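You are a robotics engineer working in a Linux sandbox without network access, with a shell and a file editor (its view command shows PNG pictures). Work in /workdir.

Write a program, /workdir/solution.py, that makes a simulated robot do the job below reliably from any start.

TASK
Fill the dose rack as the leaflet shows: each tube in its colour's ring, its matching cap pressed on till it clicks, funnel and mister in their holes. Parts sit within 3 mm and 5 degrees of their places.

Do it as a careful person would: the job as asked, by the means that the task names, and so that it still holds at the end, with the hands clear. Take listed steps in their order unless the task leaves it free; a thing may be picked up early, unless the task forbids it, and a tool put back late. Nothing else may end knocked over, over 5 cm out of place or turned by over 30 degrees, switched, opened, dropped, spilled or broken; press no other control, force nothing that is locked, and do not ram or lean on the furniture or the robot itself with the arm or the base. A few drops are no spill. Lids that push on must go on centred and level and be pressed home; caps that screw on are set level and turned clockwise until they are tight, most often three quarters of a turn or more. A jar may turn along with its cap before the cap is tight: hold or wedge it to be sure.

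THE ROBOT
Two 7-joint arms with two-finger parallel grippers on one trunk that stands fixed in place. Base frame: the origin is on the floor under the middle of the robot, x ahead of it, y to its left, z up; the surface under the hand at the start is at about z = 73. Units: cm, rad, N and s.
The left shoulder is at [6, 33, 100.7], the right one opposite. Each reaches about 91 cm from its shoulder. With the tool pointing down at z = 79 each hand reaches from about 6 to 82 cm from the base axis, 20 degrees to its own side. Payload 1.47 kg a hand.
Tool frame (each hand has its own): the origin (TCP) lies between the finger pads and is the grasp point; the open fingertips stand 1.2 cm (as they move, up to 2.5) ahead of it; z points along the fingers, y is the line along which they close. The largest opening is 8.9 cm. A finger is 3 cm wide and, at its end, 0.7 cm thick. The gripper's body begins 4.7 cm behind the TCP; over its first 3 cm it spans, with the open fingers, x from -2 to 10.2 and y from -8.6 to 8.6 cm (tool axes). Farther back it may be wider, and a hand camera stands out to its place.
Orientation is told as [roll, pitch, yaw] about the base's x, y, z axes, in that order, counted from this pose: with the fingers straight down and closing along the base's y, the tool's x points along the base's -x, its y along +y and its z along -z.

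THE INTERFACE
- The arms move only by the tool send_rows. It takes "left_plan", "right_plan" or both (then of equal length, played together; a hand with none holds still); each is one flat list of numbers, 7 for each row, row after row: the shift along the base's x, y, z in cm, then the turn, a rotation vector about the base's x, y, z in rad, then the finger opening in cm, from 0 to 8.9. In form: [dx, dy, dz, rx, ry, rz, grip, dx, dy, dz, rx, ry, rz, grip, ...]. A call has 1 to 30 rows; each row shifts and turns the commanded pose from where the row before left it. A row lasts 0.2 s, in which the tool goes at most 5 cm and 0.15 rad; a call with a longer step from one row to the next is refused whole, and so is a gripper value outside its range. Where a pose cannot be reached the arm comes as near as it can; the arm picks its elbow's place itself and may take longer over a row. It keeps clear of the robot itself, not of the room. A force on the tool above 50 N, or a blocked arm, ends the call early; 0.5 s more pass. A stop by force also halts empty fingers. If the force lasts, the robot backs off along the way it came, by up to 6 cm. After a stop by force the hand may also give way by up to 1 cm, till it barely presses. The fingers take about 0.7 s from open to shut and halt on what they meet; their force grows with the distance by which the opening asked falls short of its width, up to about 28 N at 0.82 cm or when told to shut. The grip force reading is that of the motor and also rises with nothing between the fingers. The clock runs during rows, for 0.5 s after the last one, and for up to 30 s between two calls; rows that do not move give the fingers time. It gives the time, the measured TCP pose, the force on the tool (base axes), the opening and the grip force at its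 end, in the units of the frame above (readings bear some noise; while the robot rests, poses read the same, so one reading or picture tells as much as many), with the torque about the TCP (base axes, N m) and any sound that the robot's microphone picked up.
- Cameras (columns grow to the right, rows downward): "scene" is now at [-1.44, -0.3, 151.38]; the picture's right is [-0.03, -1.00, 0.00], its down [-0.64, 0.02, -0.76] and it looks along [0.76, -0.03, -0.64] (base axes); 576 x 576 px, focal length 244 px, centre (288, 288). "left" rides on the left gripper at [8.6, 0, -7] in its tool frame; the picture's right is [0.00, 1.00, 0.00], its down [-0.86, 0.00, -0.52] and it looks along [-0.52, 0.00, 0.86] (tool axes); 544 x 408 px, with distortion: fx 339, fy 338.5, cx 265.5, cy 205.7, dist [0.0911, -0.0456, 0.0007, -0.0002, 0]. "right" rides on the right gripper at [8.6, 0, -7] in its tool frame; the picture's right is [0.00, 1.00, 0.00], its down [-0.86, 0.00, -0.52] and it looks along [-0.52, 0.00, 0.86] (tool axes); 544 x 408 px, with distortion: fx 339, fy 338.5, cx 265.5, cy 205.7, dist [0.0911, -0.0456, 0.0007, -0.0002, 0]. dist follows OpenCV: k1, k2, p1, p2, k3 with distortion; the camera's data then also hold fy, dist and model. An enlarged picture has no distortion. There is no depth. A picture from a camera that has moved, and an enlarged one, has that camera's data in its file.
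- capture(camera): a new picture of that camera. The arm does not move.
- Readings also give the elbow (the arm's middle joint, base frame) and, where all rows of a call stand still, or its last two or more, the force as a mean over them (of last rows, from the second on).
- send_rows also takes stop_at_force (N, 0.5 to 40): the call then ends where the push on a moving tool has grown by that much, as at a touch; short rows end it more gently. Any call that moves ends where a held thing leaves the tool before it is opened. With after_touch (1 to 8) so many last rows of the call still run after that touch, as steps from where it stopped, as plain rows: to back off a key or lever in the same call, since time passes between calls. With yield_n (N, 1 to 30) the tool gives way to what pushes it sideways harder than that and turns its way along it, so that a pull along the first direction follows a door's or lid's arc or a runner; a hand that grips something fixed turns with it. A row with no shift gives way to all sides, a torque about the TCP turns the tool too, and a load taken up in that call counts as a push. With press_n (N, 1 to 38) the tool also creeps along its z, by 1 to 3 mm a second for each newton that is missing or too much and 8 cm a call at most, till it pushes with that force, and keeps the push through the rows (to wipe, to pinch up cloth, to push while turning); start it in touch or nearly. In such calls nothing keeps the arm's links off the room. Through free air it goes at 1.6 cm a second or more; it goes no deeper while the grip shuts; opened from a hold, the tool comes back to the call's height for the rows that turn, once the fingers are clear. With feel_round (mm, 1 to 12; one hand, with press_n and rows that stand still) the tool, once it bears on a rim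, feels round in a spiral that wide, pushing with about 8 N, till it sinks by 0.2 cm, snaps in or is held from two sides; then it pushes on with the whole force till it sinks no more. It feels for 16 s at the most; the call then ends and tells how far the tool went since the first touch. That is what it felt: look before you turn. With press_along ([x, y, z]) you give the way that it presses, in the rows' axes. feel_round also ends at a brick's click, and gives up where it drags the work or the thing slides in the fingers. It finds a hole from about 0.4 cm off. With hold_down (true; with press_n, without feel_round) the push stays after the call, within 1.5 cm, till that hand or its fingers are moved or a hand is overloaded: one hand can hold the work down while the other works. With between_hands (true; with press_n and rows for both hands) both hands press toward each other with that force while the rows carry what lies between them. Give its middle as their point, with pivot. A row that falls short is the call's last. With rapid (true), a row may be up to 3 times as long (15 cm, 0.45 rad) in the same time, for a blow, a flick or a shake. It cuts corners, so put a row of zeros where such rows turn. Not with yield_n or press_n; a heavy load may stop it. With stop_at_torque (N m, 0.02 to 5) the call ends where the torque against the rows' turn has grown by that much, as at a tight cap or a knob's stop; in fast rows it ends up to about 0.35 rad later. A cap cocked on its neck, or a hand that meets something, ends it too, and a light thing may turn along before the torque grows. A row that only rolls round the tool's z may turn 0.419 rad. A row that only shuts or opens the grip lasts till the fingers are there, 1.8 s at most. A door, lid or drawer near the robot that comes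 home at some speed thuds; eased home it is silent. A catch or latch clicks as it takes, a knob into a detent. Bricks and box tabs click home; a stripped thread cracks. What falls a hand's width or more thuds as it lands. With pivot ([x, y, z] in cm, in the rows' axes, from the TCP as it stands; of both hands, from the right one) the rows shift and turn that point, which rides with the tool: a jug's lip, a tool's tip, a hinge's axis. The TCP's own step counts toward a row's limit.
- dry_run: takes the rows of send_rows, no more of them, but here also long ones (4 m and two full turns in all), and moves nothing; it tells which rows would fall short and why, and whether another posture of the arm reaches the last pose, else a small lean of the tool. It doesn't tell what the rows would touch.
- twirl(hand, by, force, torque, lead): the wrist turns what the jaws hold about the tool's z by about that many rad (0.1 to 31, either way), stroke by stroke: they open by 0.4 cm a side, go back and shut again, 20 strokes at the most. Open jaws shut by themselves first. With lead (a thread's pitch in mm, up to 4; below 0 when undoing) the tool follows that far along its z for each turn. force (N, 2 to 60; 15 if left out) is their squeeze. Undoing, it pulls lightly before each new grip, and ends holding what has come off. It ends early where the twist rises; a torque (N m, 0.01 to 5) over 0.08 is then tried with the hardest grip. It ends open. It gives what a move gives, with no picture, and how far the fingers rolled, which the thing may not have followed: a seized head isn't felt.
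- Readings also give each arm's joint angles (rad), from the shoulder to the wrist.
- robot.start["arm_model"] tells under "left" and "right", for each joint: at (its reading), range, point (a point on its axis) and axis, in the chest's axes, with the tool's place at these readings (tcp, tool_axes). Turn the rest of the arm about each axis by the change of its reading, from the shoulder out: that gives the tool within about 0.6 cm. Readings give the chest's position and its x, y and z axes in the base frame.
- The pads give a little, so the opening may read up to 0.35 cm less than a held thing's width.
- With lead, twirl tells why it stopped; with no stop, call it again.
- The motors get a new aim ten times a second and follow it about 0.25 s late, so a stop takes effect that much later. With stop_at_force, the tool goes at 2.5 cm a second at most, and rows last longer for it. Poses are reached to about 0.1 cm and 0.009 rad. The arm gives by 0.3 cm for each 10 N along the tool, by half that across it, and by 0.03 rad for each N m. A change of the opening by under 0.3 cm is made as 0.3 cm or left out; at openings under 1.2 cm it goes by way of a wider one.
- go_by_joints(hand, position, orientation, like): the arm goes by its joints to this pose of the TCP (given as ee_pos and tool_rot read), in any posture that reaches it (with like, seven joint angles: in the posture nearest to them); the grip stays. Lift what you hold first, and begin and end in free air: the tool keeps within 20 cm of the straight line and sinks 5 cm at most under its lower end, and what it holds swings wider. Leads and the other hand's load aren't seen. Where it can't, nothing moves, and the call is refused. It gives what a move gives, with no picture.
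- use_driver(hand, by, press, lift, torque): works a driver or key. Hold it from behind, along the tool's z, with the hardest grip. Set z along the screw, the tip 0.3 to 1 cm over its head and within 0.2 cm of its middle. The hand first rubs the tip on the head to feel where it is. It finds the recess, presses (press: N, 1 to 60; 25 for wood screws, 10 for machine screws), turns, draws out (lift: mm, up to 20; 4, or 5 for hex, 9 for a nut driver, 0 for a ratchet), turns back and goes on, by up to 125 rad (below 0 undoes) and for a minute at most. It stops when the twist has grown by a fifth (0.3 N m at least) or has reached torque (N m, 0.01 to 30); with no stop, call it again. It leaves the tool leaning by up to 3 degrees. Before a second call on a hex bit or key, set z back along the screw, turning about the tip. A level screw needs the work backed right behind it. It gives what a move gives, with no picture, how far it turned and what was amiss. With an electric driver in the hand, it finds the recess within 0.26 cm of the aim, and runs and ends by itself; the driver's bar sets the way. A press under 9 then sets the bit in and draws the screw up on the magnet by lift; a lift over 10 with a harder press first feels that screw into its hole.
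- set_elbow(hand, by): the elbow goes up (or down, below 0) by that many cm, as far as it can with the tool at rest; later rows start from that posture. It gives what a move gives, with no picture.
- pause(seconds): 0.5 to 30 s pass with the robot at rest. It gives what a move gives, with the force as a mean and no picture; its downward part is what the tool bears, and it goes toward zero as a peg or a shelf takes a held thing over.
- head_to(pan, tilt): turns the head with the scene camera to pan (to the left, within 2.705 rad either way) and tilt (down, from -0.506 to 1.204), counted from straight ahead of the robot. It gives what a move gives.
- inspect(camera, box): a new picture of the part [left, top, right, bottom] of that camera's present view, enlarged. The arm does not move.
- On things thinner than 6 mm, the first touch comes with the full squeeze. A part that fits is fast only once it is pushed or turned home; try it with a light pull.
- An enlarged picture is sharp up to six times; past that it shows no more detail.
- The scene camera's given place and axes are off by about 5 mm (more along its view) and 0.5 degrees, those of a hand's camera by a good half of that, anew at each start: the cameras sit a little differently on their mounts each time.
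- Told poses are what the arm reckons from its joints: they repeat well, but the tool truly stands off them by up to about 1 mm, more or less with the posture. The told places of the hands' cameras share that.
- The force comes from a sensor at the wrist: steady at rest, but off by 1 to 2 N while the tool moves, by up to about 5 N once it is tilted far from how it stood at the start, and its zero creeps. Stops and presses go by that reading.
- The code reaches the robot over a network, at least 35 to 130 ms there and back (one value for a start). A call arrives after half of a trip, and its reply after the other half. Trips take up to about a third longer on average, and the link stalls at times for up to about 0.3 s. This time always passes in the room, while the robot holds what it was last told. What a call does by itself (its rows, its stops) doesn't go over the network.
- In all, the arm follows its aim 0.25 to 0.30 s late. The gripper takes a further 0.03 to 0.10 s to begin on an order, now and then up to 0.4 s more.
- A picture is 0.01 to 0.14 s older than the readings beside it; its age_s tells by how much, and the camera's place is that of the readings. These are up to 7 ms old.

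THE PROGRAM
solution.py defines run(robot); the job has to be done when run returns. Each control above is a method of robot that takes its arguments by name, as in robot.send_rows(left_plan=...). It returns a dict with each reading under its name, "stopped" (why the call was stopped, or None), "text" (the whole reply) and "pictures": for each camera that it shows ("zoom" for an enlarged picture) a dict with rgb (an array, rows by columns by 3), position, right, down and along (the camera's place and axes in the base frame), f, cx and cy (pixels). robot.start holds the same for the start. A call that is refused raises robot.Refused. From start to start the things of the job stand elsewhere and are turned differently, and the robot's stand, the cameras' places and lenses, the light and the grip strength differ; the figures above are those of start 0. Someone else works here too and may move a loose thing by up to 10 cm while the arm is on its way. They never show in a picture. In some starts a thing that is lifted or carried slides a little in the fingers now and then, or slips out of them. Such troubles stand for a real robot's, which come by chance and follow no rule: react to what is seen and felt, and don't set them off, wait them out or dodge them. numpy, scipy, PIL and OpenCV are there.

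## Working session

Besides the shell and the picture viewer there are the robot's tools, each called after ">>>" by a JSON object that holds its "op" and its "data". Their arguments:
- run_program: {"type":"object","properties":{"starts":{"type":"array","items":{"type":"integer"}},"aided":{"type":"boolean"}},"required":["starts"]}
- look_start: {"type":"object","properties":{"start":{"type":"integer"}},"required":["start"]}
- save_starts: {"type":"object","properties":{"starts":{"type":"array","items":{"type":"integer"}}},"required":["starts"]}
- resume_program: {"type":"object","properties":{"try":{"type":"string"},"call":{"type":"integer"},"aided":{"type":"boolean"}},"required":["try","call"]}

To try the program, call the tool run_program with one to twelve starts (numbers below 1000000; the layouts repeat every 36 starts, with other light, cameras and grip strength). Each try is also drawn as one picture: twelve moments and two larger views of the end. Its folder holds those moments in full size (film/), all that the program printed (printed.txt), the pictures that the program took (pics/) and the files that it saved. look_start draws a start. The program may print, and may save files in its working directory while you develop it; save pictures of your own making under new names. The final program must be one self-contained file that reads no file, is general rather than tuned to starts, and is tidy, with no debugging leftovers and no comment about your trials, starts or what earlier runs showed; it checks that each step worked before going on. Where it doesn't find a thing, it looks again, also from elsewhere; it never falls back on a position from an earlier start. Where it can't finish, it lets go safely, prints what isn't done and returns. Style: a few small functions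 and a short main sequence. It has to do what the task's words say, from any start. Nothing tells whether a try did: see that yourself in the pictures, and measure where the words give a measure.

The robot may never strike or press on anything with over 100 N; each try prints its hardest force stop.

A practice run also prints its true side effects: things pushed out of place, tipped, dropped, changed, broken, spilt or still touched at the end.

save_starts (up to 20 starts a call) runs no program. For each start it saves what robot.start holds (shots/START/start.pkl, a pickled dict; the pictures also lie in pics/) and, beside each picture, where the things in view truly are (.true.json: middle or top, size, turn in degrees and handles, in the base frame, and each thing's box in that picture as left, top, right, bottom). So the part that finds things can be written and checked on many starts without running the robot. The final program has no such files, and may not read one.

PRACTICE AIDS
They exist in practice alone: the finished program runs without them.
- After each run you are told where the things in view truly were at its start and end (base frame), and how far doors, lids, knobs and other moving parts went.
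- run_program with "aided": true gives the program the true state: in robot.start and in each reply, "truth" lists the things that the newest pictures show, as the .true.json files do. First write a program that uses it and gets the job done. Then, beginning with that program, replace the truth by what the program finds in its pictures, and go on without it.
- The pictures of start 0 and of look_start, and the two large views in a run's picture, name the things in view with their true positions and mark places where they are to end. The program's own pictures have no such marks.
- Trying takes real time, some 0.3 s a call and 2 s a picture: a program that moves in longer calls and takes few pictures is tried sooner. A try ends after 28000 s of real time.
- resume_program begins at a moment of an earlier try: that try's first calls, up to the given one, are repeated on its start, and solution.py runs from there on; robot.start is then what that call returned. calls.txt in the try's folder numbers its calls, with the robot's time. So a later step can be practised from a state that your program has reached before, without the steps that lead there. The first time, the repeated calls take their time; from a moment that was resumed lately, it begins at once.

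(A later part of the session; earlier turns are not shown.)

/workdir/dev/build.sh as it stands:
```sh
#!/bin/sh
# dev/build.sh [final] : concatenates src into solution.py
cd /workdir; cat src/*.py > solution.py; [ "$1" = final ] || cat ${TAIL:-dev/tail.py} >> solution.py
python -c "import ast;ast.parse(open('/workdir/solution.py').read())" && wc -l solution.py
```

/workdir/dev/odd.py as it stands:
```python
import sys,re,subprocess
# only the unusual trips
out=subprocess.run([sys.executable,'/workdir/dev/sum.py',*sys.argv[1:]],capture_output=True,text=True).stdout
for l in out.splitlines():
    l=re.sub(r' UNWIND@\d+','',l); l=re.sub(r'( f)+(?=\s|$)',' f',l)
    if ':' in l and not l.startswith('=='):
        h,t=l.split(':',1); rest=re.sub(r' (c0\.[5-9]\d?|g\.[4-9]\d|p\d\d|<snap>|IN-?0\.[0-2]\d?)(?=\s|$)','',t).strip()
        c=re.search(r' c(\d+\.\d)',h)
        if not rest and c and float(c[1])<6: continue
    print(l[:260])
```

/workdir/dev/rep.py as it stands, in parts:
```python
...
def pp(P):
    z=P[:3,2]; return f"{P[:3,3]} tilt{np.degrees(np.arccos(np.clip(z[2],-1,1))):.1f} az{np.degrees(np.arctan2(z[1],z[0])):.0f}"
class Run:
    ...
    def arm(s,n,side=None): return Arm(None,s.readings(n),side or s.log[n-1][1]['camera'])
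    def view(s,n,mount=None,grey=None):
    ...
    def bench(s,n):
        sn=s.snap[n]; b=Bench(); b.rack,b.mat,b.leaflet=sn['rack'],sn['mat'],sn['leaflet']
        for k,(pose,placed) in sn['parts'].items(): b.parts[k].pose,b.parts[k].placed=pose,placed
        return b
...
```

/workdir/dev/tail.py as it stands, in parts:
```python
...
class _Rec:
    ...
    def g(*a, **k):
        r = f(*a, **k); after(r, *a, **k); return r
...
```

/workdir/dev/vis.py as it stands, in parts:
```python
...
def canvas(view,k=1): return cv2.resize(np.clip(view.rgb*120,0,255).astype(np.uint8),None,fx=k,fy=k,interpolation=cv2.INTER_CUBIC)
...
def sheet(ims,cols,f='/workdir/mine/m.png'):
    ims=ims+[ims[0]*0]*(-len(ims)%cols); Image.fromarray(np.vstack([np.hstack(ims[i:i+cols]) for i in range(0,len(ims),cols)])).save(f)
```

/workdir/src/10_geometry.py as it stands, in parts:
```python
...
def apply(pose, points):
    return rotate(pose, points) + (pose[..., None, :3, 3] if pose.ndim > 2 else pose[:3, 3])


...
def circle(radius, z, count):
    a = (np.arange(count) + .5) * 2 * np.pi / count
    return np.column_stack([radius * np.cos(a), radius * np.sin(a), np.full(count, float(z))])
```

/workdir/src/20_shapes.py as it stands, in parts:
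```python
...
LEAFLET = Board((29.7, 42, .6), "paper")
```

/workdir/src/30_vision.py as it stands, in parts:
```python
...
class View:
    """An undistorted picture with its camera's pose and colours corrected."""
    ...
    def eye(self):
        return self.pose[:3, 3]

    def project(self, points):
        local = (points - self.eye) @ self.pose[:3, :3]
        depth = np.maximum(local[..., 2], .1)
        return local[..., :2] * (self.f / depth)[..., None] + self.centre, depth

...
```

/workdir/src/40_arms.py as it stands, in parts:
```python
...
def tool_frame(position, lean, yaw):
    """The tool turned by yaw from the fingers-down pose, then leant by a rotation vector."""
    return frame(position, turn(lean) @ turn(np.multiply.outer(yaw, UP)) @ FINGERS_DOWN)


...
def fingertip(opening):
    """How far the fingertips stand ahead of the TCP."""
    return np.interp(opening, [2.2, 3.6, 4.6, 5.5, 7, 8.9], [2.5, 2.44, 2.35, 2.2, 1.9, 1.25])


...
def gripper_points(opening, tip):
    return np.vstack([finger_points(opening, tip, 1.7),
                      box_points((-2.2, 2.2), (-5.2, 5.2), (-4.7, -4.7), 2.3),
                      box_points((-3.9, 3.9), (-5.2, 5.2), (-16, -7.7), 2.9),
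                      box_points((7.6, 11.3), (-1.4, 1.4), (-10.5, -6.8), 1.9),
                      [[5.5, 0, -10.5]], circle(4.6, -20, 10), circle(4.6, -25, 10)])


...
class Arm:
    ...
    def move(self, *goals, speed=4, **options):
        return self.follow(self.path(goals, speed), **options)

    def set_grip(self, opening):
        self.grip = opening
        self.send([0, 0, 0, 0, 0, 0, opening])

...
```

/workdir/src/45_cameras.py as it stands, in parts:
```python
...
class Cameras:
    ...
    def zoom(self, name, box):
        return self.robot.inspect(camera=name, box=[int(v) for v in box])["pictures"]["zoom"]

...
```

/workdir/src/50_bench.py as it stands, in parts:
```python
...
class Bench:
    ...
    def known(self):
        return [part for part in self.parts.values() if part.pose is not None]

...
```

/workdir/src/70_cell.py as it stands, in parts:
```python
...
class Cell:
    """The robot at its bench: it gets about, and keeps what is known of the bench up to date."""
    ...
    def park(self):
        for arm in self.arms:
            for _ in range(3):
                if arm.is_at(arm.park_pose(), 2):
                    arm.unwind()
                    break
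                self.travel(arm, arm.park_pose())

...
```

>>> {"op": "run_program", "data": {"starts": [110,112,115,116,120,121,124,126]}}

```text
start 110: the program ran to its end; ended at 714 s after 397 calls; force stops 0; side effects: none; picture: runs/015_start110/film.png
truly, at the start (base frame, cm): walnut dose rack middle [51.5, -22.5, 75.3], turned 0.0 degrees; red dose tube middle [61.7, -35.1, 78.2], turned 20.0 degrees; yellow dose tube middle [70.2, 5.8, 78.2], turned 87.0 degrees; blue dose tube middle [72.5, -41.5, 78.2], turned -90.0 degrees; pink dose tube middle [61.0, -5.6, 78.2], turned 33.0 degrees; green dose tube middle [65.9, 25.4, 78.2], turned 14.0 degrees; purple dose tube middle [70.9, -29.0, 78.2], turned 83.0 degrees; orange dose tube middle [72.9, -23.5, 78.2], turned -95.0 degrees; white dose tube middle [75.5, 21.7, 78.2], turned -179.0 degrees; bean funnel middle [52.4, -57.1, 75.1], turned -60.0 degrees; bean mister middle [73.6, 15.0, 77.8], turned 127.0 degrees; red tube cap middle [46.3, 8.5, 75.0], turned 17.0 degrees; yellow tube cap middle [40.2, -39.8, 74.0], turned -156.0 degrees; blue tube cap middle [39.9, 12.7, 74.0], turned -116.0 degrees; pink tube cap middle [45.8, -46.8, 75.0], turned 59.0 degrees; green tube cap middle [55.5, -32.9, 75.0], turned -172.0 degrees
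truly, at the end (base frame, cm): walnut dose rack middle [51.5, -22.5, 75.3], turned 0.0 degrees; red dose tube middle [39.8, -25.6, 78.6], turned 37.0 degrees; yellow dose tube middle [45.5, -25.5, 78.8], turned -21.0 degrees; blue dose tube middle [51.2, -25.5, 79.0], turned 135.0 degrees; pink dose tube middle [56.9, -25.4, 79.2], turned 125.0 degrees; green dose tube middle [39.8, -19.6, 78.6], turned 70.0 degrees; purple dose tube middle [45.5, -19.6, 78.8], turned -6.0 degrees; orange dose tube middle [51.2, -19.4, 79.0], turned 13.0 degrees; white dose tube middle [56.8, -19.4, 79.2], turned 139.0 degrees; bean funnel middle [63.1, -19.5, 78.1], turned -63.0 degrees; bean mister middle [63.1, -25.7, 79.0], turned -175.0 degrees; red tube cap middle [39.6, -25.6, 83.1], turned -27.0 degrees; yellow tube cap middle [45.4, -25.5, 83.3], turned -99.0 degrees; blue tube cap middle [51.1, -25.5, 83.5], turned -71.0 degrees; pink tube cap middle [56.8, -25.4, 83.7], turned 125.0 degrees; green tube cap middle [39.7, -19.6, 83.1], turned 34.0 degrees
The rack is filled.

start 112: the program ran to its end; ended at 815 s after 430 calls; force stops 0; side effects: none; picture: runs/015_start112/film.png
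truly, at the start (base frame, cm): walnut dose rack middle [59.7, -14.7, 75.4], turned -163.0 degrees; red dose tube middle [67.6, -38.8, 78.2], turned 0.0 degrees; yellow dose tube middle [76.4, 2.4, 78.2], turned 81.0 degrees; blue dose tube middle [80.4, -39.5, 78.2], turned -114.0 degrees; pink dose tube middle [75.9, 10.1, 78.2], turned -175.0 degrees; green dose tube middle [65.4, 13.3, 78.2], turned -124.0 degrees; purple dose tube middle [74.8, -30.8, 78.2], turned -121.0 degrees; orange dose tube middle [62.1, -35.7, 78.2], turned -55.0 degrees; white dose tube middle [69.1, 32.7, 77.2], turned 170.0 degrees; bean funnel middle [69.6, -50.9, 76.8], turned -177.0 degrees; bean mister middle [75.8, 33.8, 74.1], turned -179.0 degrees; red tube cap middle [61.8, 1.8, 75.0], turned -74.0 degrees; yellow tube cap middle [55.9, -47.6, 75.0], turned 34.0 degrees; blue tube cap middle [45.0, 19.6, 74.0], turned 4.0 degrees; pink tube cap middle [61.7, -41.5, 75.0], turned -90.0 degrees; green tube cap middle [47.7, -43.0, 74.0], turned -23.0 degrees
truly, at the end (base frame, cm): walnut dose rack middle [59.7, -14.7, 75.4], turned -163.0 degrees; red dose tube middle [69.8, -8.4, 79.5], turned 72.0 degrees; yellow dose tube middle [64.4, -10.1, 79.3], turned -31.0 degrees; blue dose tube middle [59.0, -11.9, 79.1], turned 171.0 degrees; pink dose tube middle [53.5, -13.4, 78.9], turned 95.0 degrees; green dose tube middle [71.6, -14.3, 79.5], turned -156.0 degrees; purple dose tube middle [66.1, -15.8, 79.3], turned -108.0 degrees; orange dose tube middle [60.6, -17.5, 79.2], turned -60.0 degrees; white dose tube middle [55.2, -19.1, 79.0], turned 89.0 degrees; bean funnel middle [49.4, -20.8, 77.4], turned -92.0 degrees; bean mister middle [47.6, -15.1, 78.3], turned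 128.0 degrees; red tube cap middle [69.7, -8.4, 84.0], turned -112.0 degrees; yellow tube cap middle [64.3, -10.1, 83.8], turned 151.0 degrees; blue tube cap middle [58.8, -11.9, 83.6], turned 27.0 degrees; pink tube cap middle [53.4, -13.4, 83.4], turned 76.0 degrees; green tube cap middle [71.5, -14.3, 84.0], turned -132.0 degrees
The rack is filled.

start 115: the program ran to its end; ended at 802 s after 427 calls; force stops 0; side effects: none; picture: runs/015_start115/film.png
truly, at the start (base frame, cm): walnut dose rack middle [56.5, 6.7, 75.4], turned -172.0 degrees; red dose tube middle [66.9, -13.4, 78.2], turned -126.0 degrees; yellow dose tube middle [74.7, 19.3, 78.2], turned -111.0 degrees; blue dose tube middle [58.0, -8.4, 78.2], turned -50.0 degrees; pink dose tube middle [65.7, 18.7, 78.2], turned 67.0 degrees; green dose tube middle [81.5, 37.5, 74.8], turned 93.0 degrees; purple dose tube middle [76.2, -18.5, 78.2], turned 28.0 degrees; orange dose tube middle [67.4, -25.2, 78.2], turned -121.0 degrees; white dose tube middle [70.5, 51.2, 74.8], turned 179.0 degrees; bean funnel middle [65.3, -38.9, 76.8], turned -118.0 degrees; bean mister middle [70.2, 29.5, 77.8], turned 126.0 degrees; red tube cap middle [49.6, 35.4, 75.0], turned -92.0 degrees; yellow tube cap middle [45.4, -20.3, 75.0], turned -31.0 degrees; blue tube cap middle [56.1, 40.8, 75.0], turned 75.0 degrees; pink tube cap middle [42.5, -28.4, 74.0], turned 98.0 degrees; green tube cap middle [49.2, -27.8, 75.0], turned 93.0 degrees
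truly, at the end (base frame, cm): walnut dose rack middle [56.5, 6.7, 75.4], turned -172.0 degrees; yellow dose tube middle [61.9, 10.4, 79.3], turned 85.0 degrees; pink dose tube middle [50.6, 8.9, 79.0], turned -14.0 degrees; green dose tube middle [68.3, 5.2, 79.5], turned -8.0 degrees; white dose tube middle [51.4, 3.0, 79.0], turned -46.0 degrees; bean funnel middle [45.4, 2.4, 77.5], turned -53.0 degrees; bean mister middle [44.5, 8.3, 78.4], turned 104.0 degrees; red tube cap middle [67.4, 11.2, 84.0], turned 87.0 degrees; yellow tube cap middle [61.8, 10.4, 83.8], turned -70.0 degrees; blue tube cap middle [56.1, 9.7, 83.6], turned 32.0 degrees; pink tube cap middle [50.5, 8.9, 83.5], turned -121.0 degrees; green tube cap middle [68.2, 5.2, 84.0], turned 142.0 degrees; purple tube cap middle [62.6, 4.5, 83.8], turned 37.0 degrees; orange tube cap middle [57.0, 3.7, 83.7], turned 97.0 degrees; white tube cap middle [51.3, 3.0, 83.5], turned -150.0 degrees; red towel middle [34.5, 85.0, 74.9], its own corners [[36.6, 87.2, 73.1], [40.9, 75.0, 73.2], [36.8, 74.3, 73.1], [24.5, 91.0, 73.1]], 32% lying open
The rack is filled.

start 116: the program ran to its end; ended at 710 s after 379 calls; force stops 0; side effects: none; picture: runs/015_start116/film.png
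truly, at the start (base frame, cm): walnut dose rack middle [56.5, -12.5, 75.7], turned -90.0 degrees; red dose tube middle [65.0, -41.5, 78.2], turned -90.0 degrees; yellow dose tube middle [73.1, -11.6, 78.2], turned 66.0 degrees; pink dose tube middle [68.3, 3.8, 78.2], turned 82.0 degrees; green dose tube middle [71.3, 20.2, 78.2], turned -171.0 degrees; purple dose tube middle [62.9, -32.0, 78.2], turned 54.0 degrees; orange dose tube middle [70.4, -22.5, 78.2], turned -21.0 degrees; white dose tube middle [64.3, 34.8, 74.8], turned -2.0 degrees; bean funnel middle [70.7, -53.9, 76.8], turned -83.0 degrees; bean mister middle [73.0, 24.7, 77.8], turned -5.0 degrees; red tube cap middle [54.7, 14.5, 75.0], turned -35.0 degrees; yellow tube cap middle [40.8, -34.0, 74.0], turned 125.0 degrees; blue tube cap middle [41.0, 4.4, 74.0], turned 126.0 degrees; pink tube cap middle [51.6, -48.5, 75.0], turned 157.0 degrees; green tube cap middle [51.1, -36.4, 75.0], turned -13.0 degrees; purple tube cap middle [42.0, 19.0, 74.0], turned -108.0 degrees
truly, at the end (base frame, cm): walnut dose rack middle [56.5, -12.5, 75.7], turned -90.0 degrees; red dose tube middle [53.5, -0.9, 79.5], turned 69.0 degrees; yellow dose tube middle [53.6, -6.5, 79.5], turned -6.0 degrees; blue dose tube middle [53.6, -12.2, 79.5], turned -113.0 degrees; pink dose tube middle [53.6, -17.9, 79.5], turned 109.0 degrees; green dose tube middle [59.6, -0.8, 79.5], turned 146.0 degrees; purple dose tube middle [59.6, -6.5, 79.5], turned 99.0 degrees; orange dose tube middle [59.6, -12.3, 79.5], turned -15.0 degrees; white dose tube middle [59.6, -17.9, 79.5], turned -98.0 degrees; bean funnel middle [59.4, -24.0, 78.1], turned -45.0 degrees; bean mister middle [53.4, -24.0, 79.1], turned -31.0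 degrees; red tube cap middle [53.5, -0.9, 84.0], turned -167.0 degrees; yellow tube cap middle [53.6, -6.5, 84.0], turned 173.0 degrees; blue tube cap middle [53.6, -12.2, 84.0], turned 159.0 degrees; pink tube cap middle [53.6, -17.9, 84.0], turned -69.0 degrees; green tube cap middle [59.6, -0.8, 84.0], turned 114.0 degrees
The rack is filled.

start 120: the program ran to its end; ended at 723 s after 382 calls; force stops 0; side effects: none; picture: runs/015_start120/film.png
truly, at the start (base frame, cm): walnut dose rack middle [56.5, -2.5, 75.7], turned -90.0 degrees; red dose tube middle [70.2, -14.2, 78.2], turned 64.0 degrees; yellow dose tube middle [72.9, 8.6, 78.2], turned 149.0 degrees; blue dose tube middle [71.2, -29.2, 78.2], turned -103.0 degrees; pink dose tube middle [66.8, 12.6, 78.2], turned 29.0 degrees; green dose tube middle [72.6, 22.9, 78.2], turned -21.0 degrees; purple dose tube middle [75.4, -23.0, 78.2], turned -161.0 degrees; orange dose tube middle [60.8, -29.5, 78.2], turned 151.0 degrees; white dose tube middle [64.5, 44.7, 74.8], turned -3.0 degrees; bean funnel middle [62.5, -43.1, 76.8], turned -176.0 degrees; bean mister middle [68.1, 32.5, 77.8], turned -171.0 degrees; red tube cap middle [41.1, 18.3, 74.0], turned 36.0 degrees; yellow tube cap middle [53.8, -35.5, 75.0], turned 84.0 degrees; blue tube cap middle [45.7, 29.3, 75.0], turned -71.0 degrees; pink tube cap middle [47.4, -33.7, 75.0], turned 153.0 degrees; green tube cap middle [40.3, -36.1, 74.0], turned -130.0 degrees
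truly, at the end (base frame, cm): walnut dose rack middle [56.5, -2.5, 75.7], turned -90.0 degrees; red dose tube middle [53.4, 9.2, 79.5], turned 137.0 degrees; yellow dose tube middle [53.6, 3.5, 79.5], turned -135.0 degrees; blue dose tube middle [53.6, -2.3, 79.5], turned 8.0 degrees; pink dose tube middle [53.6, -7.9, 79.5], turned 128.0 degrees; green dose tube middle [59.6, 9.2, 79.5], turned 162.0 degrees; purple dose tube middle [59.6, 3.4, 79.5], turned -101.0 degrees; orange dose tube middle [59.6, -2.3, 79.5], turned -104.0 degrees; white dose tube middle [59.6, -8.1, 79.5], turned 12.0 degrees; bean funnel middle [59.3, -14.0, 78.1], turned -171.0 degrees; bean mister middle [53.2, -14.2, 79.1], turned 40.0 degrees; red tube cap middle [53.4, 9.2, 84.0], turned 57.0 degrees; yellow tube cap middle [53.6, 3.5, 84.0], turned 151.0 degrees; blue tube cap middle [53.6, -2.3, 84.0], turned 164.0 degrees; pink tube cap middle [53.6, -7.9, 84.0], turned -80.0 degrees; green tube cap middle [59.6, 9.2, 84.0], turned 148.0 degrees
The rack is filled.

start 121: the program ran to its end; ended at 1136 s after 564 calls; force stops 0; side effects: none; picture: runs/015_start121/film.png
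truly, at the start (base frame, cm): walnut dose rack middle [61.5, -7.5, 75.7], turned -90.0 degrees; red dose tube middle [80.2, -35.9, 78.2], turned 128.0 degrees; yellow dose tube middle [71.0, -14.5, 78.2], turned 4.0 degrees; blue dose tube middle [76.8, -27.5, 78.2], turned 152.0 degrees; pink dose tube middle [67.4, 14.7, 78.2], turned 44.0 degrees; green dose tube middle [85.4, 24.3, 77.2], turned 121.0 degrees; purple dose tube middle [76.4, -20.4, 78.2], turned -2.0 degrees; orange dose tube middle [87.7, -27.0, 74.8], turned 91.0 degrees; white dose tube middle [71.6, 26.0, 78.2], turned 127.0 degrees; bean funnel middle [72.4, -46.4, 76.8], turned 142.0 degrees; bean mister middle [78.0, 25.5, 77.8], turned 99.0 degrees; red tube cap middle [57.2, 31.2, 75.0], turned -65.0 degrees; yellow tube cap middle [51.9, -30.4, 75.0], turned -40.0 degrees; blue tube cap middle [48.7, 28.6, 74.5], turned 134.0 degrees; pink tube cap middle [60.7, -27.5, 75.0], turned 140.0 degrees; green tube cap middle [47.9, -41.7, 74.0], turned -8.0 degrees
truly, at the end (base frame, cm): walnut dose rack middle [61.5, -7.5, 75.7], turned -90.0 degrees; red dose tube middle [58.6, 4.1, 79.5], turned 81.0 degrees; yellow dose tube middle [58.6, -1.5, 79.5], turned 46.0 degrees; blue dose tube middle [58.6, -7.3, 79.5], turned -97.0 degrees; pink dose tube middle [58.6, -12.9, 79.5], turned 119.0 degrees; green dose tube middle [64.6, 4.1, 79.5], turned 56.0 degrees; purple dose tube middle [64.6, -1.5, 79.5], turned 76.0 degrees; orange dose tube middle [87.7, -27.0, 74.8], turned 91.0 degrees; white dose tube middle [64.6, -12.9, 79.5], turned 99.0 degrees; bean funnel middle [64.4, -19.0, 78.1], turned -153.0 degrees; bean mister middle [58.2, -19.2, 79.1], turned 174.0 degrees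; red tube cap middle [58.6, 4.1, 84.0], turned -11.0 degrees; yellow tube cap middle [58.6, -1.5, 84.0], turned -81.0 degrees; blue tube cap middle [58.6, -7.3, 84.0], turned 18.0 degrees; pink tube cap middle [58.6, -12.9, 84.0], turned 162.0 degrees; green tube cap middle [64.6, 4.1, 84.0], turned -99.0 degrees
Not done: orange tube, orange cap

start 124: the program ran to its end; ended at 673 s after 378 calls; force stops 0; side effects: none; picture: runs/015_start124/film.png
truly, at the start (base frame, cm): walnut dose rack middle [56.5, 2.5, 75.7], turned -90.0 degrees; red dose tube middle [61.8, -25.7, 78.2], turned -179.0 degrees; yellow dose tube middle [71.3, 4.8, 78.2], turned -132.0 degrees; blue dose tube middle [72.5, -26.5, 78.2], turned -90.0 degrees; pink dose tube middle [69.4, 13.1, 78.2], turned -55.0 degrees; green dose tube middle [64.7, 50.4, 74.8], turned 2.0 degrees; purple dose tube middle [70.5, -9.1, 78.2], turned 61.0 degrees; orange dose tube middle [68.9, -21.1, 78.2], turned 116.0 degrees; white dose tube middle [74.3, 39.1, 78.2], turned 64.0 degrees; bean funnel middle [68.8, -38.7, 76.8], turned 128.0 degrees; bean mister middle [68.2, 38.1, 77.8], turned -122.0 degrees; red tube cap middle [45.1, 30.6, 75.0], turned 10.0 degrees; yellow tube cap middle [49.2, -19.0, 75.0], turned -90.0 degrees; blue tube cap middle [51.2, 43.4, 75.0], turned 114.0 degrees; pink tube cap middle [53.4, -25.1, 75.0], turned 56.0 degrees; green tube cap middle [42.6, -31.2, 74.0], turned -158.0 degrees
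truly, at the end (base frame, cm): walnut dose rack middle [56.5, 2.5, 75.7], turned -90.0 degrees; red dose tube middle [53.6, 14.1, 79.5], turned 58.0 degrees; yellow dose tube middle [53.6, 8.3, 79.5], turned -55.0 degrees; blue dose tube middle [53.6, 2.7, 79.5], turned -140.0 degrees; pink dose tube middle [53.6, -3.0, 79.5], turned -34.0 degrees; green dose tube middle [59.5, 14.1, 79.5], turned 129.0 degrees; purple dose tube middle [59.6, 8.3, 79.5], turned 141.0 degrees; orange dose tube middle [59.6, 2.7, 79.5], turned -47.0 degrees; white dose tube middle [59.5, -3.0, 79.5], turned -8.0 degrees; bean funnel middle [59.3, -9.1, 78.1], turned 166.0 degrees; bean mister middle [53.4, -9.1, 79.1], turned 96.0 degrees; red tube cap middle [53.6, 14.1, 84.0], turned 75.0 degrees; yellow tube cap middle [53.6, 8.3, 84.0], turned -118.0 degrees; blue tube cap middle [53.6, 2.7, 84.0], turned -4.0 degrees; pink tube cap middle [53.6, -3.0, 84.0], turned 27.0 degrees; green tube cap middle [59.5, 14.1, 84.0], turned 168.0 degrees
The rack is filled.

start 126: the program ran to its end; ended at 816 s after 432 calls; force stops 0; side effects: none; picture: runs/015_start126/film.png
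truly, at the start (base frame, cm): walnut dose rack middle [56.5, -7.5, 75.7], turned -90.0 degrees; red dose tube middle [74.5, -23.2, 78.2], turned 13.0 degrees; yellow dose tube middle [74.0, -16.2, 78.2], turned -146.0 degrees; blue dose tube middle [64.0, -34.9, 78.2], turned -75.0 degrees; pink dose tube middle [70.1, -6.7, 78.2], turned 143.0 degrees; green dose tube middle [82.3, 27.8, 74.8], turned -91.0 degrees; purple dose tube middle [76.2, -30.5, 78.2], turned -156.0 degrees; orange dose tube middle [67.5, -26.3, 78.2], turned -1.0 degrees; white dose tube middle [66.3, 39.5, 74.8], turned -178.0 degrees; bean funnel middle [61.8, -52.7, 75.1], turned 42.0 degrees; bean mister middle [61.4, 37.6, 76.8], turned -114.0 degrees; red tube cap middle [52.1, 23.0, 75.0], turned -115.0 degrees; yellow tube cap middle [55.3, -40.8, 75.0], turned 179.0 degrees; blue tube cap middle [43.7, 27.7, 74.5], turned -157.0 degrees; pink tube cap middle [42.4, -31.3, 74.0], turned -93.0 degrees; green tube cap middle [46.7, -39.6, 75.0], turned -8.0 degrees
truly, at the end (base frame, cm): walnut dose rack middle [56.5, -7.5, 75.7], turned -90.0 degrees; red dose tube middle [53.6, 4.1, 79.5], turned 36.0 degrees; yellow dose tube middle [53.6, -1.5, 79.5], turned 155.0 degrees; blue dose tube middle [53.6, -7.3, 79.5], turned -93.0 degrees; pink dose tube middle [53.6, -12.9, 79.5], turned 102.0 degrees; green dose tube middle [59.6, 4.1, 79.5], turned 127.0 degrees; purple dose tube middle [59.6, -1.5, 79.5], turned -48.0 degrees; orange dose tube middle [59.6, -7.3, 79.5], turned 44.0 degrees; white dose tube middle [59.6, -13.1, 79.5], turned -6.0 degrees; bean funnel middle [59.5, -19.1, 78.1], turned -153.0 degrees; bean mister middle [53.4, -19.0, 79.1], turned -108.0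 degrees; red tube cap middle [53.6, 4.1, 84.0], turned 72.0 degrees; yellow tube cap middle [53.6, -1.5, 84.0], turned -161.0 degrees; blue tube cap middle [53.6, -7.3, 84.0], turned 157.0 degrees; pink tube cap middle [53.6, -12.9, 84.0], turned 28.0 degrees; green tube cap middle [59.6, 4.1, 84.0], turned -67.0 degrees
The rack is filled.
```

```bash
cd /workdir && cp solution.py mine/ok_015.py; python dev/odd.py 015 | cut -c1-200; grep "orange tube" runs/015_start121/log.txt | cut -c1-150 | head -5
```

```text
== 015_start110
 cal [ 51.46 -22.42  77.1 ] tilt2.1 az180 misfit 0.54  f
149 t291 purple cap left c3.1 beta-0 [48.8 27.5 73.9]: c0.82 FETCH-FAIL GONE scene ['purple cap'] f
168 t324 purple cap left c2.6 beta-0 [56.2 24.4 74. ]: c0.85 g.16 g.15 p16 p27 <snap> IN-0.12
397 t713 ('none', []):
end 397 713 1183
== 015_start112
 cal [ 59.66 -14.73  77.07] tilt2.0 az-179 misfit 0.48  f f(funnel 3 0.5) f(funnel 3 0.5) f
276 t541 red tube right c1.0 beta10 [ 67.6 -38.7 73.9]: c0.86 g.72 g.67 feel IN-0.04
374 t705 mister left c8.8 beta50 [75.8 30.0 74.0] tilt90.0 az91 stop [41. 3. 73.]: c0.69 g.48 setdown
394 t751 mister left c1.0 beta-0 [41.0 2.9 73. ]: c0.79 g.49 g.24 IN0.06
430 t814 ('none', []):
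end 430 814 1309
== 015_start115
 cal [56.44  6.66 77.02] tilt1.8 az176 misfit 0.64  f
99 t219 green tube left c7.9 beta105 [77.3 37.1 74.7] tilt90.0 az3 stop [ 28.3 -12.6 74.7] tilt90.0 az30: c0.87 g.93 setdown
157 t334 orange cap left c3.0 beta-0 [49.2 24.1 73.8]: c0.59 g.33 g.39 p16 p27 <snap> IN-0.11
218 t435 pink tube left c0.0 beta-0 [65.7 18.6 73.9]: c0.92 g.71/SLID0.78 g.70 IN0.04
252 t494 yellow tube left c1.0 beta10 [74.7 19.2 73.9]: c0.91 STOP@258(the held thing left the tool; the commanded pose is now the ) TRAVELFAIL@258 setdown f
391 t739 mister left c1.1 beta-0 [70.2 29.4 73.9]: c0.64 g.50 g.28 IN0.08
427 t802 ('none', []):
end 427 802 1280
== 015_start116
 cal [ 56.51 -12.42  77.55] tilt0.0 az-142 misfit 0.59  f
39 t68 white tube left c3.2 beta-40 [64.0 30.6 74.8] tilt89.9 az86: c0.88 g.48/SLID0.57 g.46/SLID0.54 feel IN0.18
112 t239 white cap right c6.4 beta-20 [ 43.9 -42.0 73.6] tilt23.1 az-178: c0.98 g.68 g.67 p16 <snap> IN-0.11
210 t419 blue tube right c0.9 beta10 [ 75.6 -40.8 74.0]: c0.89 g.78 g.66/SLID0.73 IN0.02
379 t710 ('none', []):
end 379 710 1158
== 015_start120
 cal [56.49 -2.46 77.51] tilt0.1 az1 misfit 1.27  f
131 t268 orange cap right c7.6 beta-0 [44.6 35.3 73.8] tilt37.7 az-178: c0.75 g.67 g.69 p16 <snap> IN-0.16
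345 t641 mister left c0.9 beta-0 [68.0 32.5 73.9]: c0.69 g.35 g.40 IN-0.17
365 t676 funnel right c0.7 beta-0 [ 62.4 -43.2 74.0]: c0.92 g.89 g.92 feel IN-0.27
382 t722 ('none', []):
end 382 722 1186
== 015_start121
 cal [61.45 -7.44 77.55] tilt0.0 az161 misfit 0.89  f
94 t212 orange tube right c10.0 beta115 [ 83.4 -27.1 74.7] tilt90.0 az2 stop [37.4 -0.8 74.7] tilt90.0 az-60: c0.79 TOUCHED@98 FETCH-FAIL
103 t234 orange tube right c12.0 beta115 [ 83.4 -26.9 74.8] tilt90.0 az2 stop [37.4 -0.8 74.7] tilt90.0 az-60: c0.81 TOUCHED@107 FETCH-FAIL
112 t256 orange tube right c14.0 beta115 [ 83.4 -27. 74.8] tilt90.0 az2 stop [37.4 -0.8 74.7] tilt90.0 az-60: c0.77 TOUCHED@116 FETCH-FAIL
121 t279 orange tube right c16.0 beta115 [ 83.4 -27. 74.8] tilt90.0 az2 stop [37.4 -0.8 74.7] tilt90.0 az-60: c0.83 TOUCHED@125 FETCH-FAIL
130 t301 orange tube right c18.5 beta115 [ 83.4 -27.0 74.7] tilt90.0 az2 stop [37.4 -0.8 74.7] tilt90.0 az-60: c0.79 TOUCHED@134 FETCH-FAIL
139 t323 orange tube right c20.0 beta115 [ 83.4 -26.9 74.8] tilt90.0 az2 stop [37.4 -0.8 74.7] tilt90.0 az-60: c0.8 TOUCHED@143 FETCH-FAIL
148 t344 orange tube right c22.0 beta115 [ 83.4 -27. 74.8] tilt90.0 az2 stop [37.4 -0.8 74.7] tilt90.0 az-60: c0.79 TOUCHED@152 FETCH-FAIL
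157 t365 orange tube right c24.0 beta115 [ 83.4 -26.9 74.8] tilt90.0 az2 stop [37.4 -0.8 74.7] tilt90.0 az-60: c0.78 TOUCHED@161 FETCH-FAIL
166 t386 orange tube right c26.0 beta115 [ 83.5 -26.9 74.8] tilt90.0 az2 stop [37.4 -0.8 74.7] tilt90.0 az-60: c0.78 TOUCHED@170 FETCH-FAIL
175 t407 orange tube right c28.0 beta115 [ 83.4 -27. 74.8] tilt90.0 az2 stop [37.4 -0.8 74.7] tilt90.0 az-60: c0.79 TOUCHED@179 FETCH-FAIL
183 t429 ('none', ['orange tube']): f
194 t448 ('none', ['orange tube']): f
261 t565 ('none', ['orange tube', 'orange cap']): f
272 t582 ('none', ['orange tube', 'orange cap']): f
352 t738 ('none', ['orange tube', 'orange cap']): f
363 t755 ('none', ['orange tube', 'orange cap']): f
394 t811 blue cap right c3.4 beta-0 [49.2 28.7 73.4] tilt23.1 az-178: c0.75 FETCH-FAIL
403 t829 blue cap left c7.7 beta-30 [49.6 28.9 73.2] tilt31.7 az-170 stop [39.5 0. 73. ]: c0.71 g.78 setdown
474 t962 ('none', ['orange tube', 'orange cap']): f
485 t978 ('none', ['orange tube', 'orange cap']): f
514 t1045 ('none', ['orange tube', 'orange cap']): f
525 t1061 ('none', ['orange tube', 'orange cap']): f
553 t1118 ('none', ['orange tube', 'orange cap']): f
564 t1136 ('none', ['orange tube', 'orange cap']):
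end 564 1136 1596
== 015_start124
 cal [56.43  2.49 77.53] tilt0.1 az-39 misfit 0.36  f
302 t549 yellow cap left c2.9 beta-0 [ 49.1 -18.9 73.9]: c0.9 g.19 g.15 p16 p27 <snap> IN0.01
342 t610 mister left c0.9 beta-0 [68.1 38.0 74.0]: c0.61 g.32 g.33 IN0.03
378 t672 ('none', []):
end 378 672 1081
== 015_start126
 cal [56.51 -7.47 77.54] tilt0.1 az143 misfit 0.71  f
91 t196 green tube left c7.1 beta105 [78.1 27.8 74.7] tilt89.9 az-0 stop [32.9 -3.6 74.7] tilt90.0 az60: c0.72 g.82 setdown
149 t311 orange cap right c2.5 beta-0 [49.6 16.3 73.9]: c0.76 g.39 g.47 p16 p27 <snap> IN-0.15
226 t442 blue tube right c0.8 beta-0 [ 64.0 -34.8 74.0]: c0.79 g.67 g.56/SLID0.62 IN0.04
300 t570 blue cap right c3.0 beta-0 [44.1 27.6 73.5 ] tilt25.9 az178: c0.75 FETCH-FAIL
345 t655 ('none', ['blue cap']): f
378 t706 mister left c1.4 beta10 [61.4 37.6 72.9]: c0.77 g.35 g.41 IN0.1
399 t741 funnel right c5.4 beta75 [ 59.9 -50.7 74.3] tilt72.2 az-44 stop [33.6 2.3 74.2] tilt72.5 az-60: c0.91 g.93 setdown
432 t816 ('none', []):
end 432 816 1263
[39 t70 r102]   find orange tube 3 [ 83.45 -27.13  74.78] tilt90.0 az2 0.8
[94 t212 r396] TRIP orange tube right c10.0 beta115 grip[1.49 0.   2.72] from [ 83.45 -27.13  74.78] tilt90.0 az2 stop [37.4  -0.86 74.78] tilt90.0 az
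[103 t234 r424] TRIP orange tube right c12.0 beta115 grip[1.49 0.   2.72] from [ 83.47 -26.99  74.82] tilt90.0 az2 stop [37.4  -0.86 74.78] tilt90.0 a
[112 t256 r449] TRIP orange tube right c14.0 beta115 grip[1.49 0.   2.72] from [ 83.47 -27.    74.81] tilt90.0 az2 stop [37.4  -0.86 74.78] tilt90.0 a
[121 t279 r475] TRIP orange tube right c16.0 beta115 grip[1.49 0.   2.72] from [ 83.47 -27.    74.81] tilt90.0 az2 stop [37.4  -0.86 74.78] tilt90.0 a
```

```bash
cd /workdir && grep -A7 "^\[94 t212" runs/015_start121/log.txt | cut -c1-330; grep -A3 "^\[103 t234" runs/015_start121/log.txt | cut -c1-330; grep -A6 "^\[394 t811" runs/015_start121/log.txt | cut -c1-230;  grep -A9 "^\[300 t570" runs/015_start126/log.txt | cut -c1-230; grep "blue cap" runs/015_start126/log.txt | cut -c1-200; grep -A6 "^\[149 t291" runs/015_start110/log.txt | cut -c1-230; python - <<'E'
exec(open('/workdir/dev/rep.py').read())
R=Run('015_start121')
for n in (96,97,98,99):
    nm,kw,rep=R.log[n-1]; print(n,nm,{k:(np.reshape(v,(-1,7)).sum(0) if 'plan' in k else v) for k,v in kw.items()},[l for l in rep['text'].splitlines() if not l.startswith(('left','chest','head'))])
E
```

```text
[94 t212 r396] TRIP orange tube right c10.0 beta115 grip[1.49 0.   2.72] from [ 83.45 -27.13  74.78] tilt90.0 az2 stop [37.4  -0.86 74.78] tilt90.0 az-60
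[96 t222 r402]   confirm True [ 83.47 -26.99  74.82] tilt90.0 az2 0.79
[98 t229 r408]    send r {'stop_at_force': 5} STOP [86.36, -26.86, 77.38] F [-0.1, 0.2, 0.7] o 4.92 []
[98 t229 r408]   TOUCHED
[98 t229 r408]   fetch False 4.92 [-3.09  0.    0.2 ] tilt65.0 az0
[102 t234 r417]   rack s [61.46 -7.45 77.52] tilt0.2 az-21 0.92
[103 t234 r424] TRIP orange tube right c12.0 beta115 grip[1.49 0.   2.72] from [ 83.47 -26.99  74.82] tilt90.0 az2 stop [37.4  -0.86 74.78] tilt90.0 az-60
[105 t244 r429]   confirm True [ 83.47 -27.    74.81] tilt90.0 az2 0.81
[103 t234 r424] TRIP orange tube right c12.0 beta115 grip[1.49 0.   2.72] from [ 83.47 -26.99  74.82] tilt90.0 az2 stop [37.4  -0.86 74.78] tilt90.0 az-60
[105 t244 r429]   confirm True [ 83.47 -27.    74.81] tilt90.0 az2 0.81
[107 t251 r434]    send r {'stop_at_force': 5} STOP [86.25, -26.96, 77.34] F [0.0, 0.2, 1.2] o 4.92 []
[107 t251 r434]   TOUCHED
[394 t811 r1172] TRIP blue cap right c3.4 beta-0 grip[0.   0.   3.19] from [49.22 28.72 73.43] tilt23.1 az-178 stop None
[397 t821 r1181]   confirm True [49.6  28.92 73.21] tilt31.7 az-170 0.75
[397 t821 r1181]   fetch False 5.16 [-0.    0.    3.19] tilt180.0 az180
[399 t829 r1187]    UNWIND right [-0.466, -0.497, -0.176, 2.346, -0.084, 1.292, -1.422]
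[402 t829 r1189]   rack s [61.48 -7.43 77.51] tilt0.2 az1 0.88
[403 t829 r1192] TRIP blue cap left c7.7 beta-30 grip[-0.81  0.    3.15] from [49.6  28.92 73.21] tilt31.7 az-170 stop [39.5  0.  73. ] tilt0.0 az0
[405 t834 r1196]   confirm True [48.96 28.48 73.44] tilt24.5 az-180 0.71
[300 t570 r910] TRIP blue cap right c3.0 beta-0 grip[0.   0.   3.19] from [44.14 27.68 73.5 ] tilt25.9 az178 stop None
[302 t577 r916]   confirm True [45.06 27.75 73.11] tilt33.8 az176 0.75
[302 t577 r916]   fetch False 5.17 [-0.    0.    3.19] tilt180.0 az180
[306 t583 r923]   rack s [56.55 -7.46 77.49] tilt0.1 az13 0.91
[307 t583 r925] TRIP yellow cap right c2.5 beta-0 grip[0.   0.   2.91] from [ 55.36 -40.72  74.08] tilt0.0 az-67 stop None
[309 t588 r929]   confirm True [ 55.27 -40.67  73.98] tilt0.0 az155 0.87
[311 t594 r933]    send r {'stop_at_force': 5}  [55.32, -40.61, 76.91] F [-0.1, 0.5, -0.3] o 5.17 []
[312 t595 r936]   fetch True 3.84 [ 0.02 -0.    2.94] tilt179.7 az25
[314 t600 r945]   grip True [-0.01 -0.03  3.  ] tilt179.5 az15 0.49 | [ 0.01 -0.03  2.98] tilt179.7 az38 0.49 |
[314 t600 r945]   rack r [56.48 -7.39 77.52] tilt0.2 az134 0.84
[39 t69 r120]   find blue cap 3 [44.14 27.68 73.5 ] tilt25.9 az178 0.68
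[300 t570 r910] TRIP blue cap right c3.0 beta-0 grip[0.   0.   3.19] from [44.14 27.68 73.5 ] tilt25.9 az178 stop None
[345 t655 r1041] TRIP ('none', ['blue cap'])
[356 t672 r1060]   find blue cap 3 [44.13 27.68 73.49] tilt25.5 az178 0.69
[357 t672 r1061] TRIP blue cap right c3.0 beta-0 grip[0.   0.   3.19] from [44.13 27.68 73.49] tilt25.5 az178 stop None
[149 t291 r507] TRIP purple cap left c3.1 beta-0 grip[0.   0.   2.91] from [48.85 27.58 73.97] tilt0.0 az146 stop None
[151 t296 r512]   confirm True [48.82 27.58 74.  ] tilt0.0 az96 0.82
[153 t302 r517]    send l {'stop_at_force': 5}  [48.78, 27.63, 76.86] F [0.3, 0.4, -0.2] o 5.16 []
[155 t304 r520]   fetch False 5.13 [-0.    0.    2.91] tilt180.0 az180
[159 t308 r525]   rack s [ 51.44 -22.4   77.14] tilt2.0 az177 0.9
[159 t308 r525]   GONE scene ['purple cap']
[167 t324 r541]   find purple cap 3 [56.23 24.48 74.  ] tilt0.0 az96 0.78
96 inspect {'camera': 'right', 'box': [0, 0, 544, 408]} ['1.03 times; it has an f, cx and cy of its own']
97 send_rows {'right_plan': array([ 1.67,  0.19, -0.08, -0.  , -0.  , -0.  ,  4.9 ])} ['time: 223.9', 'right_ee_pos: [86.07, -26.87, 86.04]', 'right_tool_rot: [-0.002, 0.435, -3.114]', 'right_ft_force: [-0.1, -0.1, -0.1]', 'right_torque: [0.01, -0.01, 0.0]', 'right_opening: 4.92', 'right_grasp_force: 0.1', 'right_joint angles: [0.117, 1.073, -0.077, 0.862, 0.058, 0.775, 0.035]', 'right_elbow: [34.11, -30.1, 110.1]', "right joints allow a turn about the tool's z of: [3.316, -3.316]"]
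98 send_rows {'right_plan': array([  0.12,  -0.05,  -9.74,  -0.  ,  -0.  ,  -0.  , 107.8 ]), 'stop_at_force': 5} ['time: 228.8', 'right_ee_pos: [86.36, -26.86, 77.38]', 'right_tool_rot: [0.009, 0.438, -3.11]', 'right_ft_force: [-0.1, 0.2, 0.7]', 'right_torque: [-0.02, 0.05, -0.01]', 'right_opening: 4.92', 'right_grasp_force: 0.1', 'right_joint angles: [0.117, 1.227, -0.077, 0.831, 0.052, 0.648, 0.044]', 'right_elbow: [35.2, -30.0, 105.59]', "right joints allow a turn about the tool's z of: [3.316, -3.316]", "stopped in row 21 (right hand): the force on the tool changed by as much as was asked; the commanded pose now lies on the row's line, as far along as the tool got"]
99 send_rows {'right_plan': array([-54.36, -27.14,  24.62,   0.16,   0.44,  -0.73, 117.6 ])} ['time: 234.2', 'right_ee_pos: [31.83, -54.14, 101.95]', 'right_tool_rot: [-0.005, 0.004, 2.421]', 'right_ft_force: [0.2, 0.2, -0.2]', 'right_torque: [-0.03, 0.05, -0.01]', 'right_opening: 4.92', 'right_grasp_force: 0.1', 'right_joint angles: [-0.26, -0.534, -0.347, 2.354, -0.178, 1.295, 0.208]', 'right_elbow: [-4.79, -32.0, 128.41]', "right joints allow a turn about the tool's z of: [3.142, -4.363]"]
```

```bash
cd /workdir && python - <<'E'
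exec(open('/workdir/dev/rep.py').read())
R=Run('015_start121'); v=R.view(96); b=R.bench(96); print(pp(b.leaflet),apply(b.leaflet,[[-14.85,-21,0],[-14.85,21,0]]))
a=R.arm(98,'right'); pts=gripper_points(4.92,2.3); W=apply(a.pose,pts)
for p in b.known():
    d,i=cKDTree(p.cloud).query(W); k=np.argmin(d)
    if d[k]<4: print(p.name,p.centre,d[k].round(2),pts[k],W[k])
d,i=cKDTree(apply(b.leaflet,LEAFLET.hull)).query(W); k=np.argmin(d); print('leaflet',d[k],pts[k],W[k])
s=R.view(max(k for k in R.snap if k<96 and R.snap[k]['camera']=='scene'))
im=canvas(v); c=s.project(np.array([84,-25,76.]))[0].astype(int); im2=canvas(s)[max(c[1]-150,0):c[1]+150,c[0]-150:c[0]+150]
Image.fromarray(np.hstack([im,cv2.resize(im2,(im.shape[0],im.shape[0]))])).save('mine/m.png')
E
ls runs/015_start121/film
```

```text
[90.97 -0.52 86.19] tilt60.0 az180 [[ 83.46 -21.49  73.33]
 [ 83.63  20.51  73.33]]
orange tube [ 87.65 -27.01  74.79] 0.51 [-1.55  2.46  2.3 ] [ 86.   -29.35  74.66]
blue tube [ 76.78 -27.46  78.18] 1.07 [-3.9  0.  -7.7] [ 79.56 -27.01  82.7 ]
red tube [ 80.19 -35.89  78.15] 1.44 [-1.    7.46 -6.7 ] [ 82.82 -34.37  83.08]
leaflet 1.0557328814535527 [ 2.   -4.26 -1.9 ] [ 87.25 -22.55  79.91]
00_0s.png
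01_35s.png
02_106s.png
03_143s.png
04_207s.png
05_267s.png
06_380s.png
07_476s.png
08_659s.png
09_819s.png
10_1066s.png
11_1136s.png
```

View /workdir/mine/m.png

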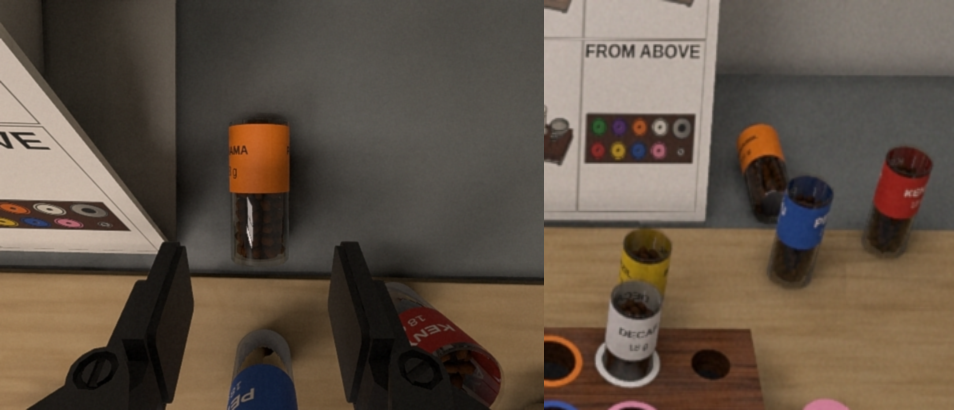

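```bash
cd /workdir && cat > /tmp/tail_g.py <<'E'

def run(robot):
    import pickle
    cell=Cell(robot); cell.park(); arm=cell.arms[1]; robot.head_to(pan=0,tilt=.6); out=[]
    for yaw,op in((-np.pi/2,4.9),(np.pi,4.9),(np.pi/2,8.9)):
        arm.grip=op; goal=tool_frame(np.array([52,-3,112.]),np.array([0,-.6,0]),yaw); arm.move(goal); arm.set_grip(op)
        p=robot.capture(camera='scene')['pictures']['scene']; v=View('scene',p,np.eye(4),1.); c=v.project(apply(arm.pose,[0,0,-10.]))[0]
        z=cell.cameras.zoom('scene',[c[0]-75,c[1]-90,c[0]+75,c[1]+60]); out.append((z,arm.pose,arm.opening))
    pickle.dump(out,open('g.pkl','wb'))
E
TAIL=/tmp/tail_g.py dev/build.sh
```

```text
1614 solution.py
```

>>> {"op": "run_program", "data": {"starts": [0]}}

```text
start 0: the program ran to its end; ended at 27 s after 17 calls; force stops 0; side effects: none; picture: runs/016_start0/film.png
truly, at the start (base frame, cm): walnut dose rack middle [61.5, -7.5, 75.7], turned -90.0 degrees; red dose tube middle [75.4, -21.3, 78.2], turned -72.0 degrees; yellow dose tube middle [79.8, 4.7, 78.2], turned 69.0 degrees; blue dose tube middle [71.2, -29.6, 78.2], turned -8.0 degrees; pink dose tube middle [73.1, -9.5, 78.2], turned 144.0 degrees; green dose tube middle [70.5, 37.7, 77.2], turned 19.0 degrees; purple dose tube middle [80.8, -30.4, 78.2], turned 17.0 degrees; orange dose tube middle [63.2, -29.4, 78.2], turned 104.0 degrees; white dose tube middle [67.9, 17.5, 78.2], turned 9.0 degrees; bean funnel middle [63.1, -44.7, 76.8], turned -113.0 degrees; bean mister middle [77.2, 22.3, 77.8], turned -73.0 degrees; red tube cap middle [50.5, 6.8, 75.0], turned -96.0 degrees; yellow tube cap middle [54.2, -29.0, 75.0], turned -90.0 degrees; blue tube cap middle [48.4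, 21.9, 74.1], turned 37.0 degrees; pink tube cap middle [61.7, -36.5, 75.0], turned -90.0 degrees; green tube cap middle [47.4, -39.1, 74.0], turned 97.0 degrees
truly, at the end (base frame, cm): walnut dose rack middle [61.5, -7.5, 75.7], turned -90.0 degrees; red dose tube middle [75.4, -21.3, 78.2], turned -72.0 degrees; yellow dose tube middle [79.8, 4.7, 78.2], turned 69.0 degrees; blue dose tube middle [71.2, -29.6, 78.2], turned -8.0 degrees; pink dose tube middle [73.1, -9.5, 78.2], turned 144.0 degrees; green dose tube middle [70.5, 37.7, 77.2], turned 19.0 degrees; purple dose tube middle [80.8, -30.4, 78.2], turned 17.0 degrees; orange dose tube middle [63.2, -29.4, 78.2], turned 104.0 degrees; white dose tube middle [67.9, 17.5, 78.2], turned 9.0 degrees; bean funnel middle [63.1, -44.7, 76.8], turned -113.0 degrees; bean mister middle [77.2, 22.3, 77.8], turned -73.0 degrees; red tube cap middle [50.5, 6.8, 75.0], turned -96.0 degrees; yellow tube cap middle [54.2, -29.0, 75.0], turned -90.0 degrees; blue tube cap middle [48.4, 21.9, 74.1], turned 37.0 degrees; pink tube cap middle [61.7, -36.5, 75.0], turned -90.0 degrees; green tube cap middle [47.4, -39.1, 74.0], turned 97.0 degrees
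```

```bash
cd /workdir && dev/build.sh; python - <<'E'
exec(open('/workdir/dev/rep.py').read())
ims=[]
for z,P,op in pickle.load(open('runs/016_start0/g.pkl','rb')):
    v=View('scene',z,np.eye(4),1.); im=np.clip(z['rgb']*1.5,0,255).astype(np.uint8); print(im.shape,apply(np.linalg.inv(P),v.eye))
    for p in v.project(apply(P,gripper_points(op,fingertip(op))))[0]: cv2.circle(im,tuple((p*16).astype(int)),20,(255,0,0),-1,cv2.LINE_AA,4)
    for q in ([-4.9,0,-7.8],):
        cv2.circle(im,tuple((v.project(apply(P,np.array(q)))[0]*16).astype(int)),50,(0,255,0),-1,cv2.LINE_AA,4)
    ims.append(im)
sheet(ims,3)
E
```

```text
1684 solution.py
(576, 576, 3) [  3.18 -21.42 -63.07]
(576, 576, 3) [-20.96  -2.74 -63.22]
(576, 576, 3) [ -3.28  21.03 -63.16]
```

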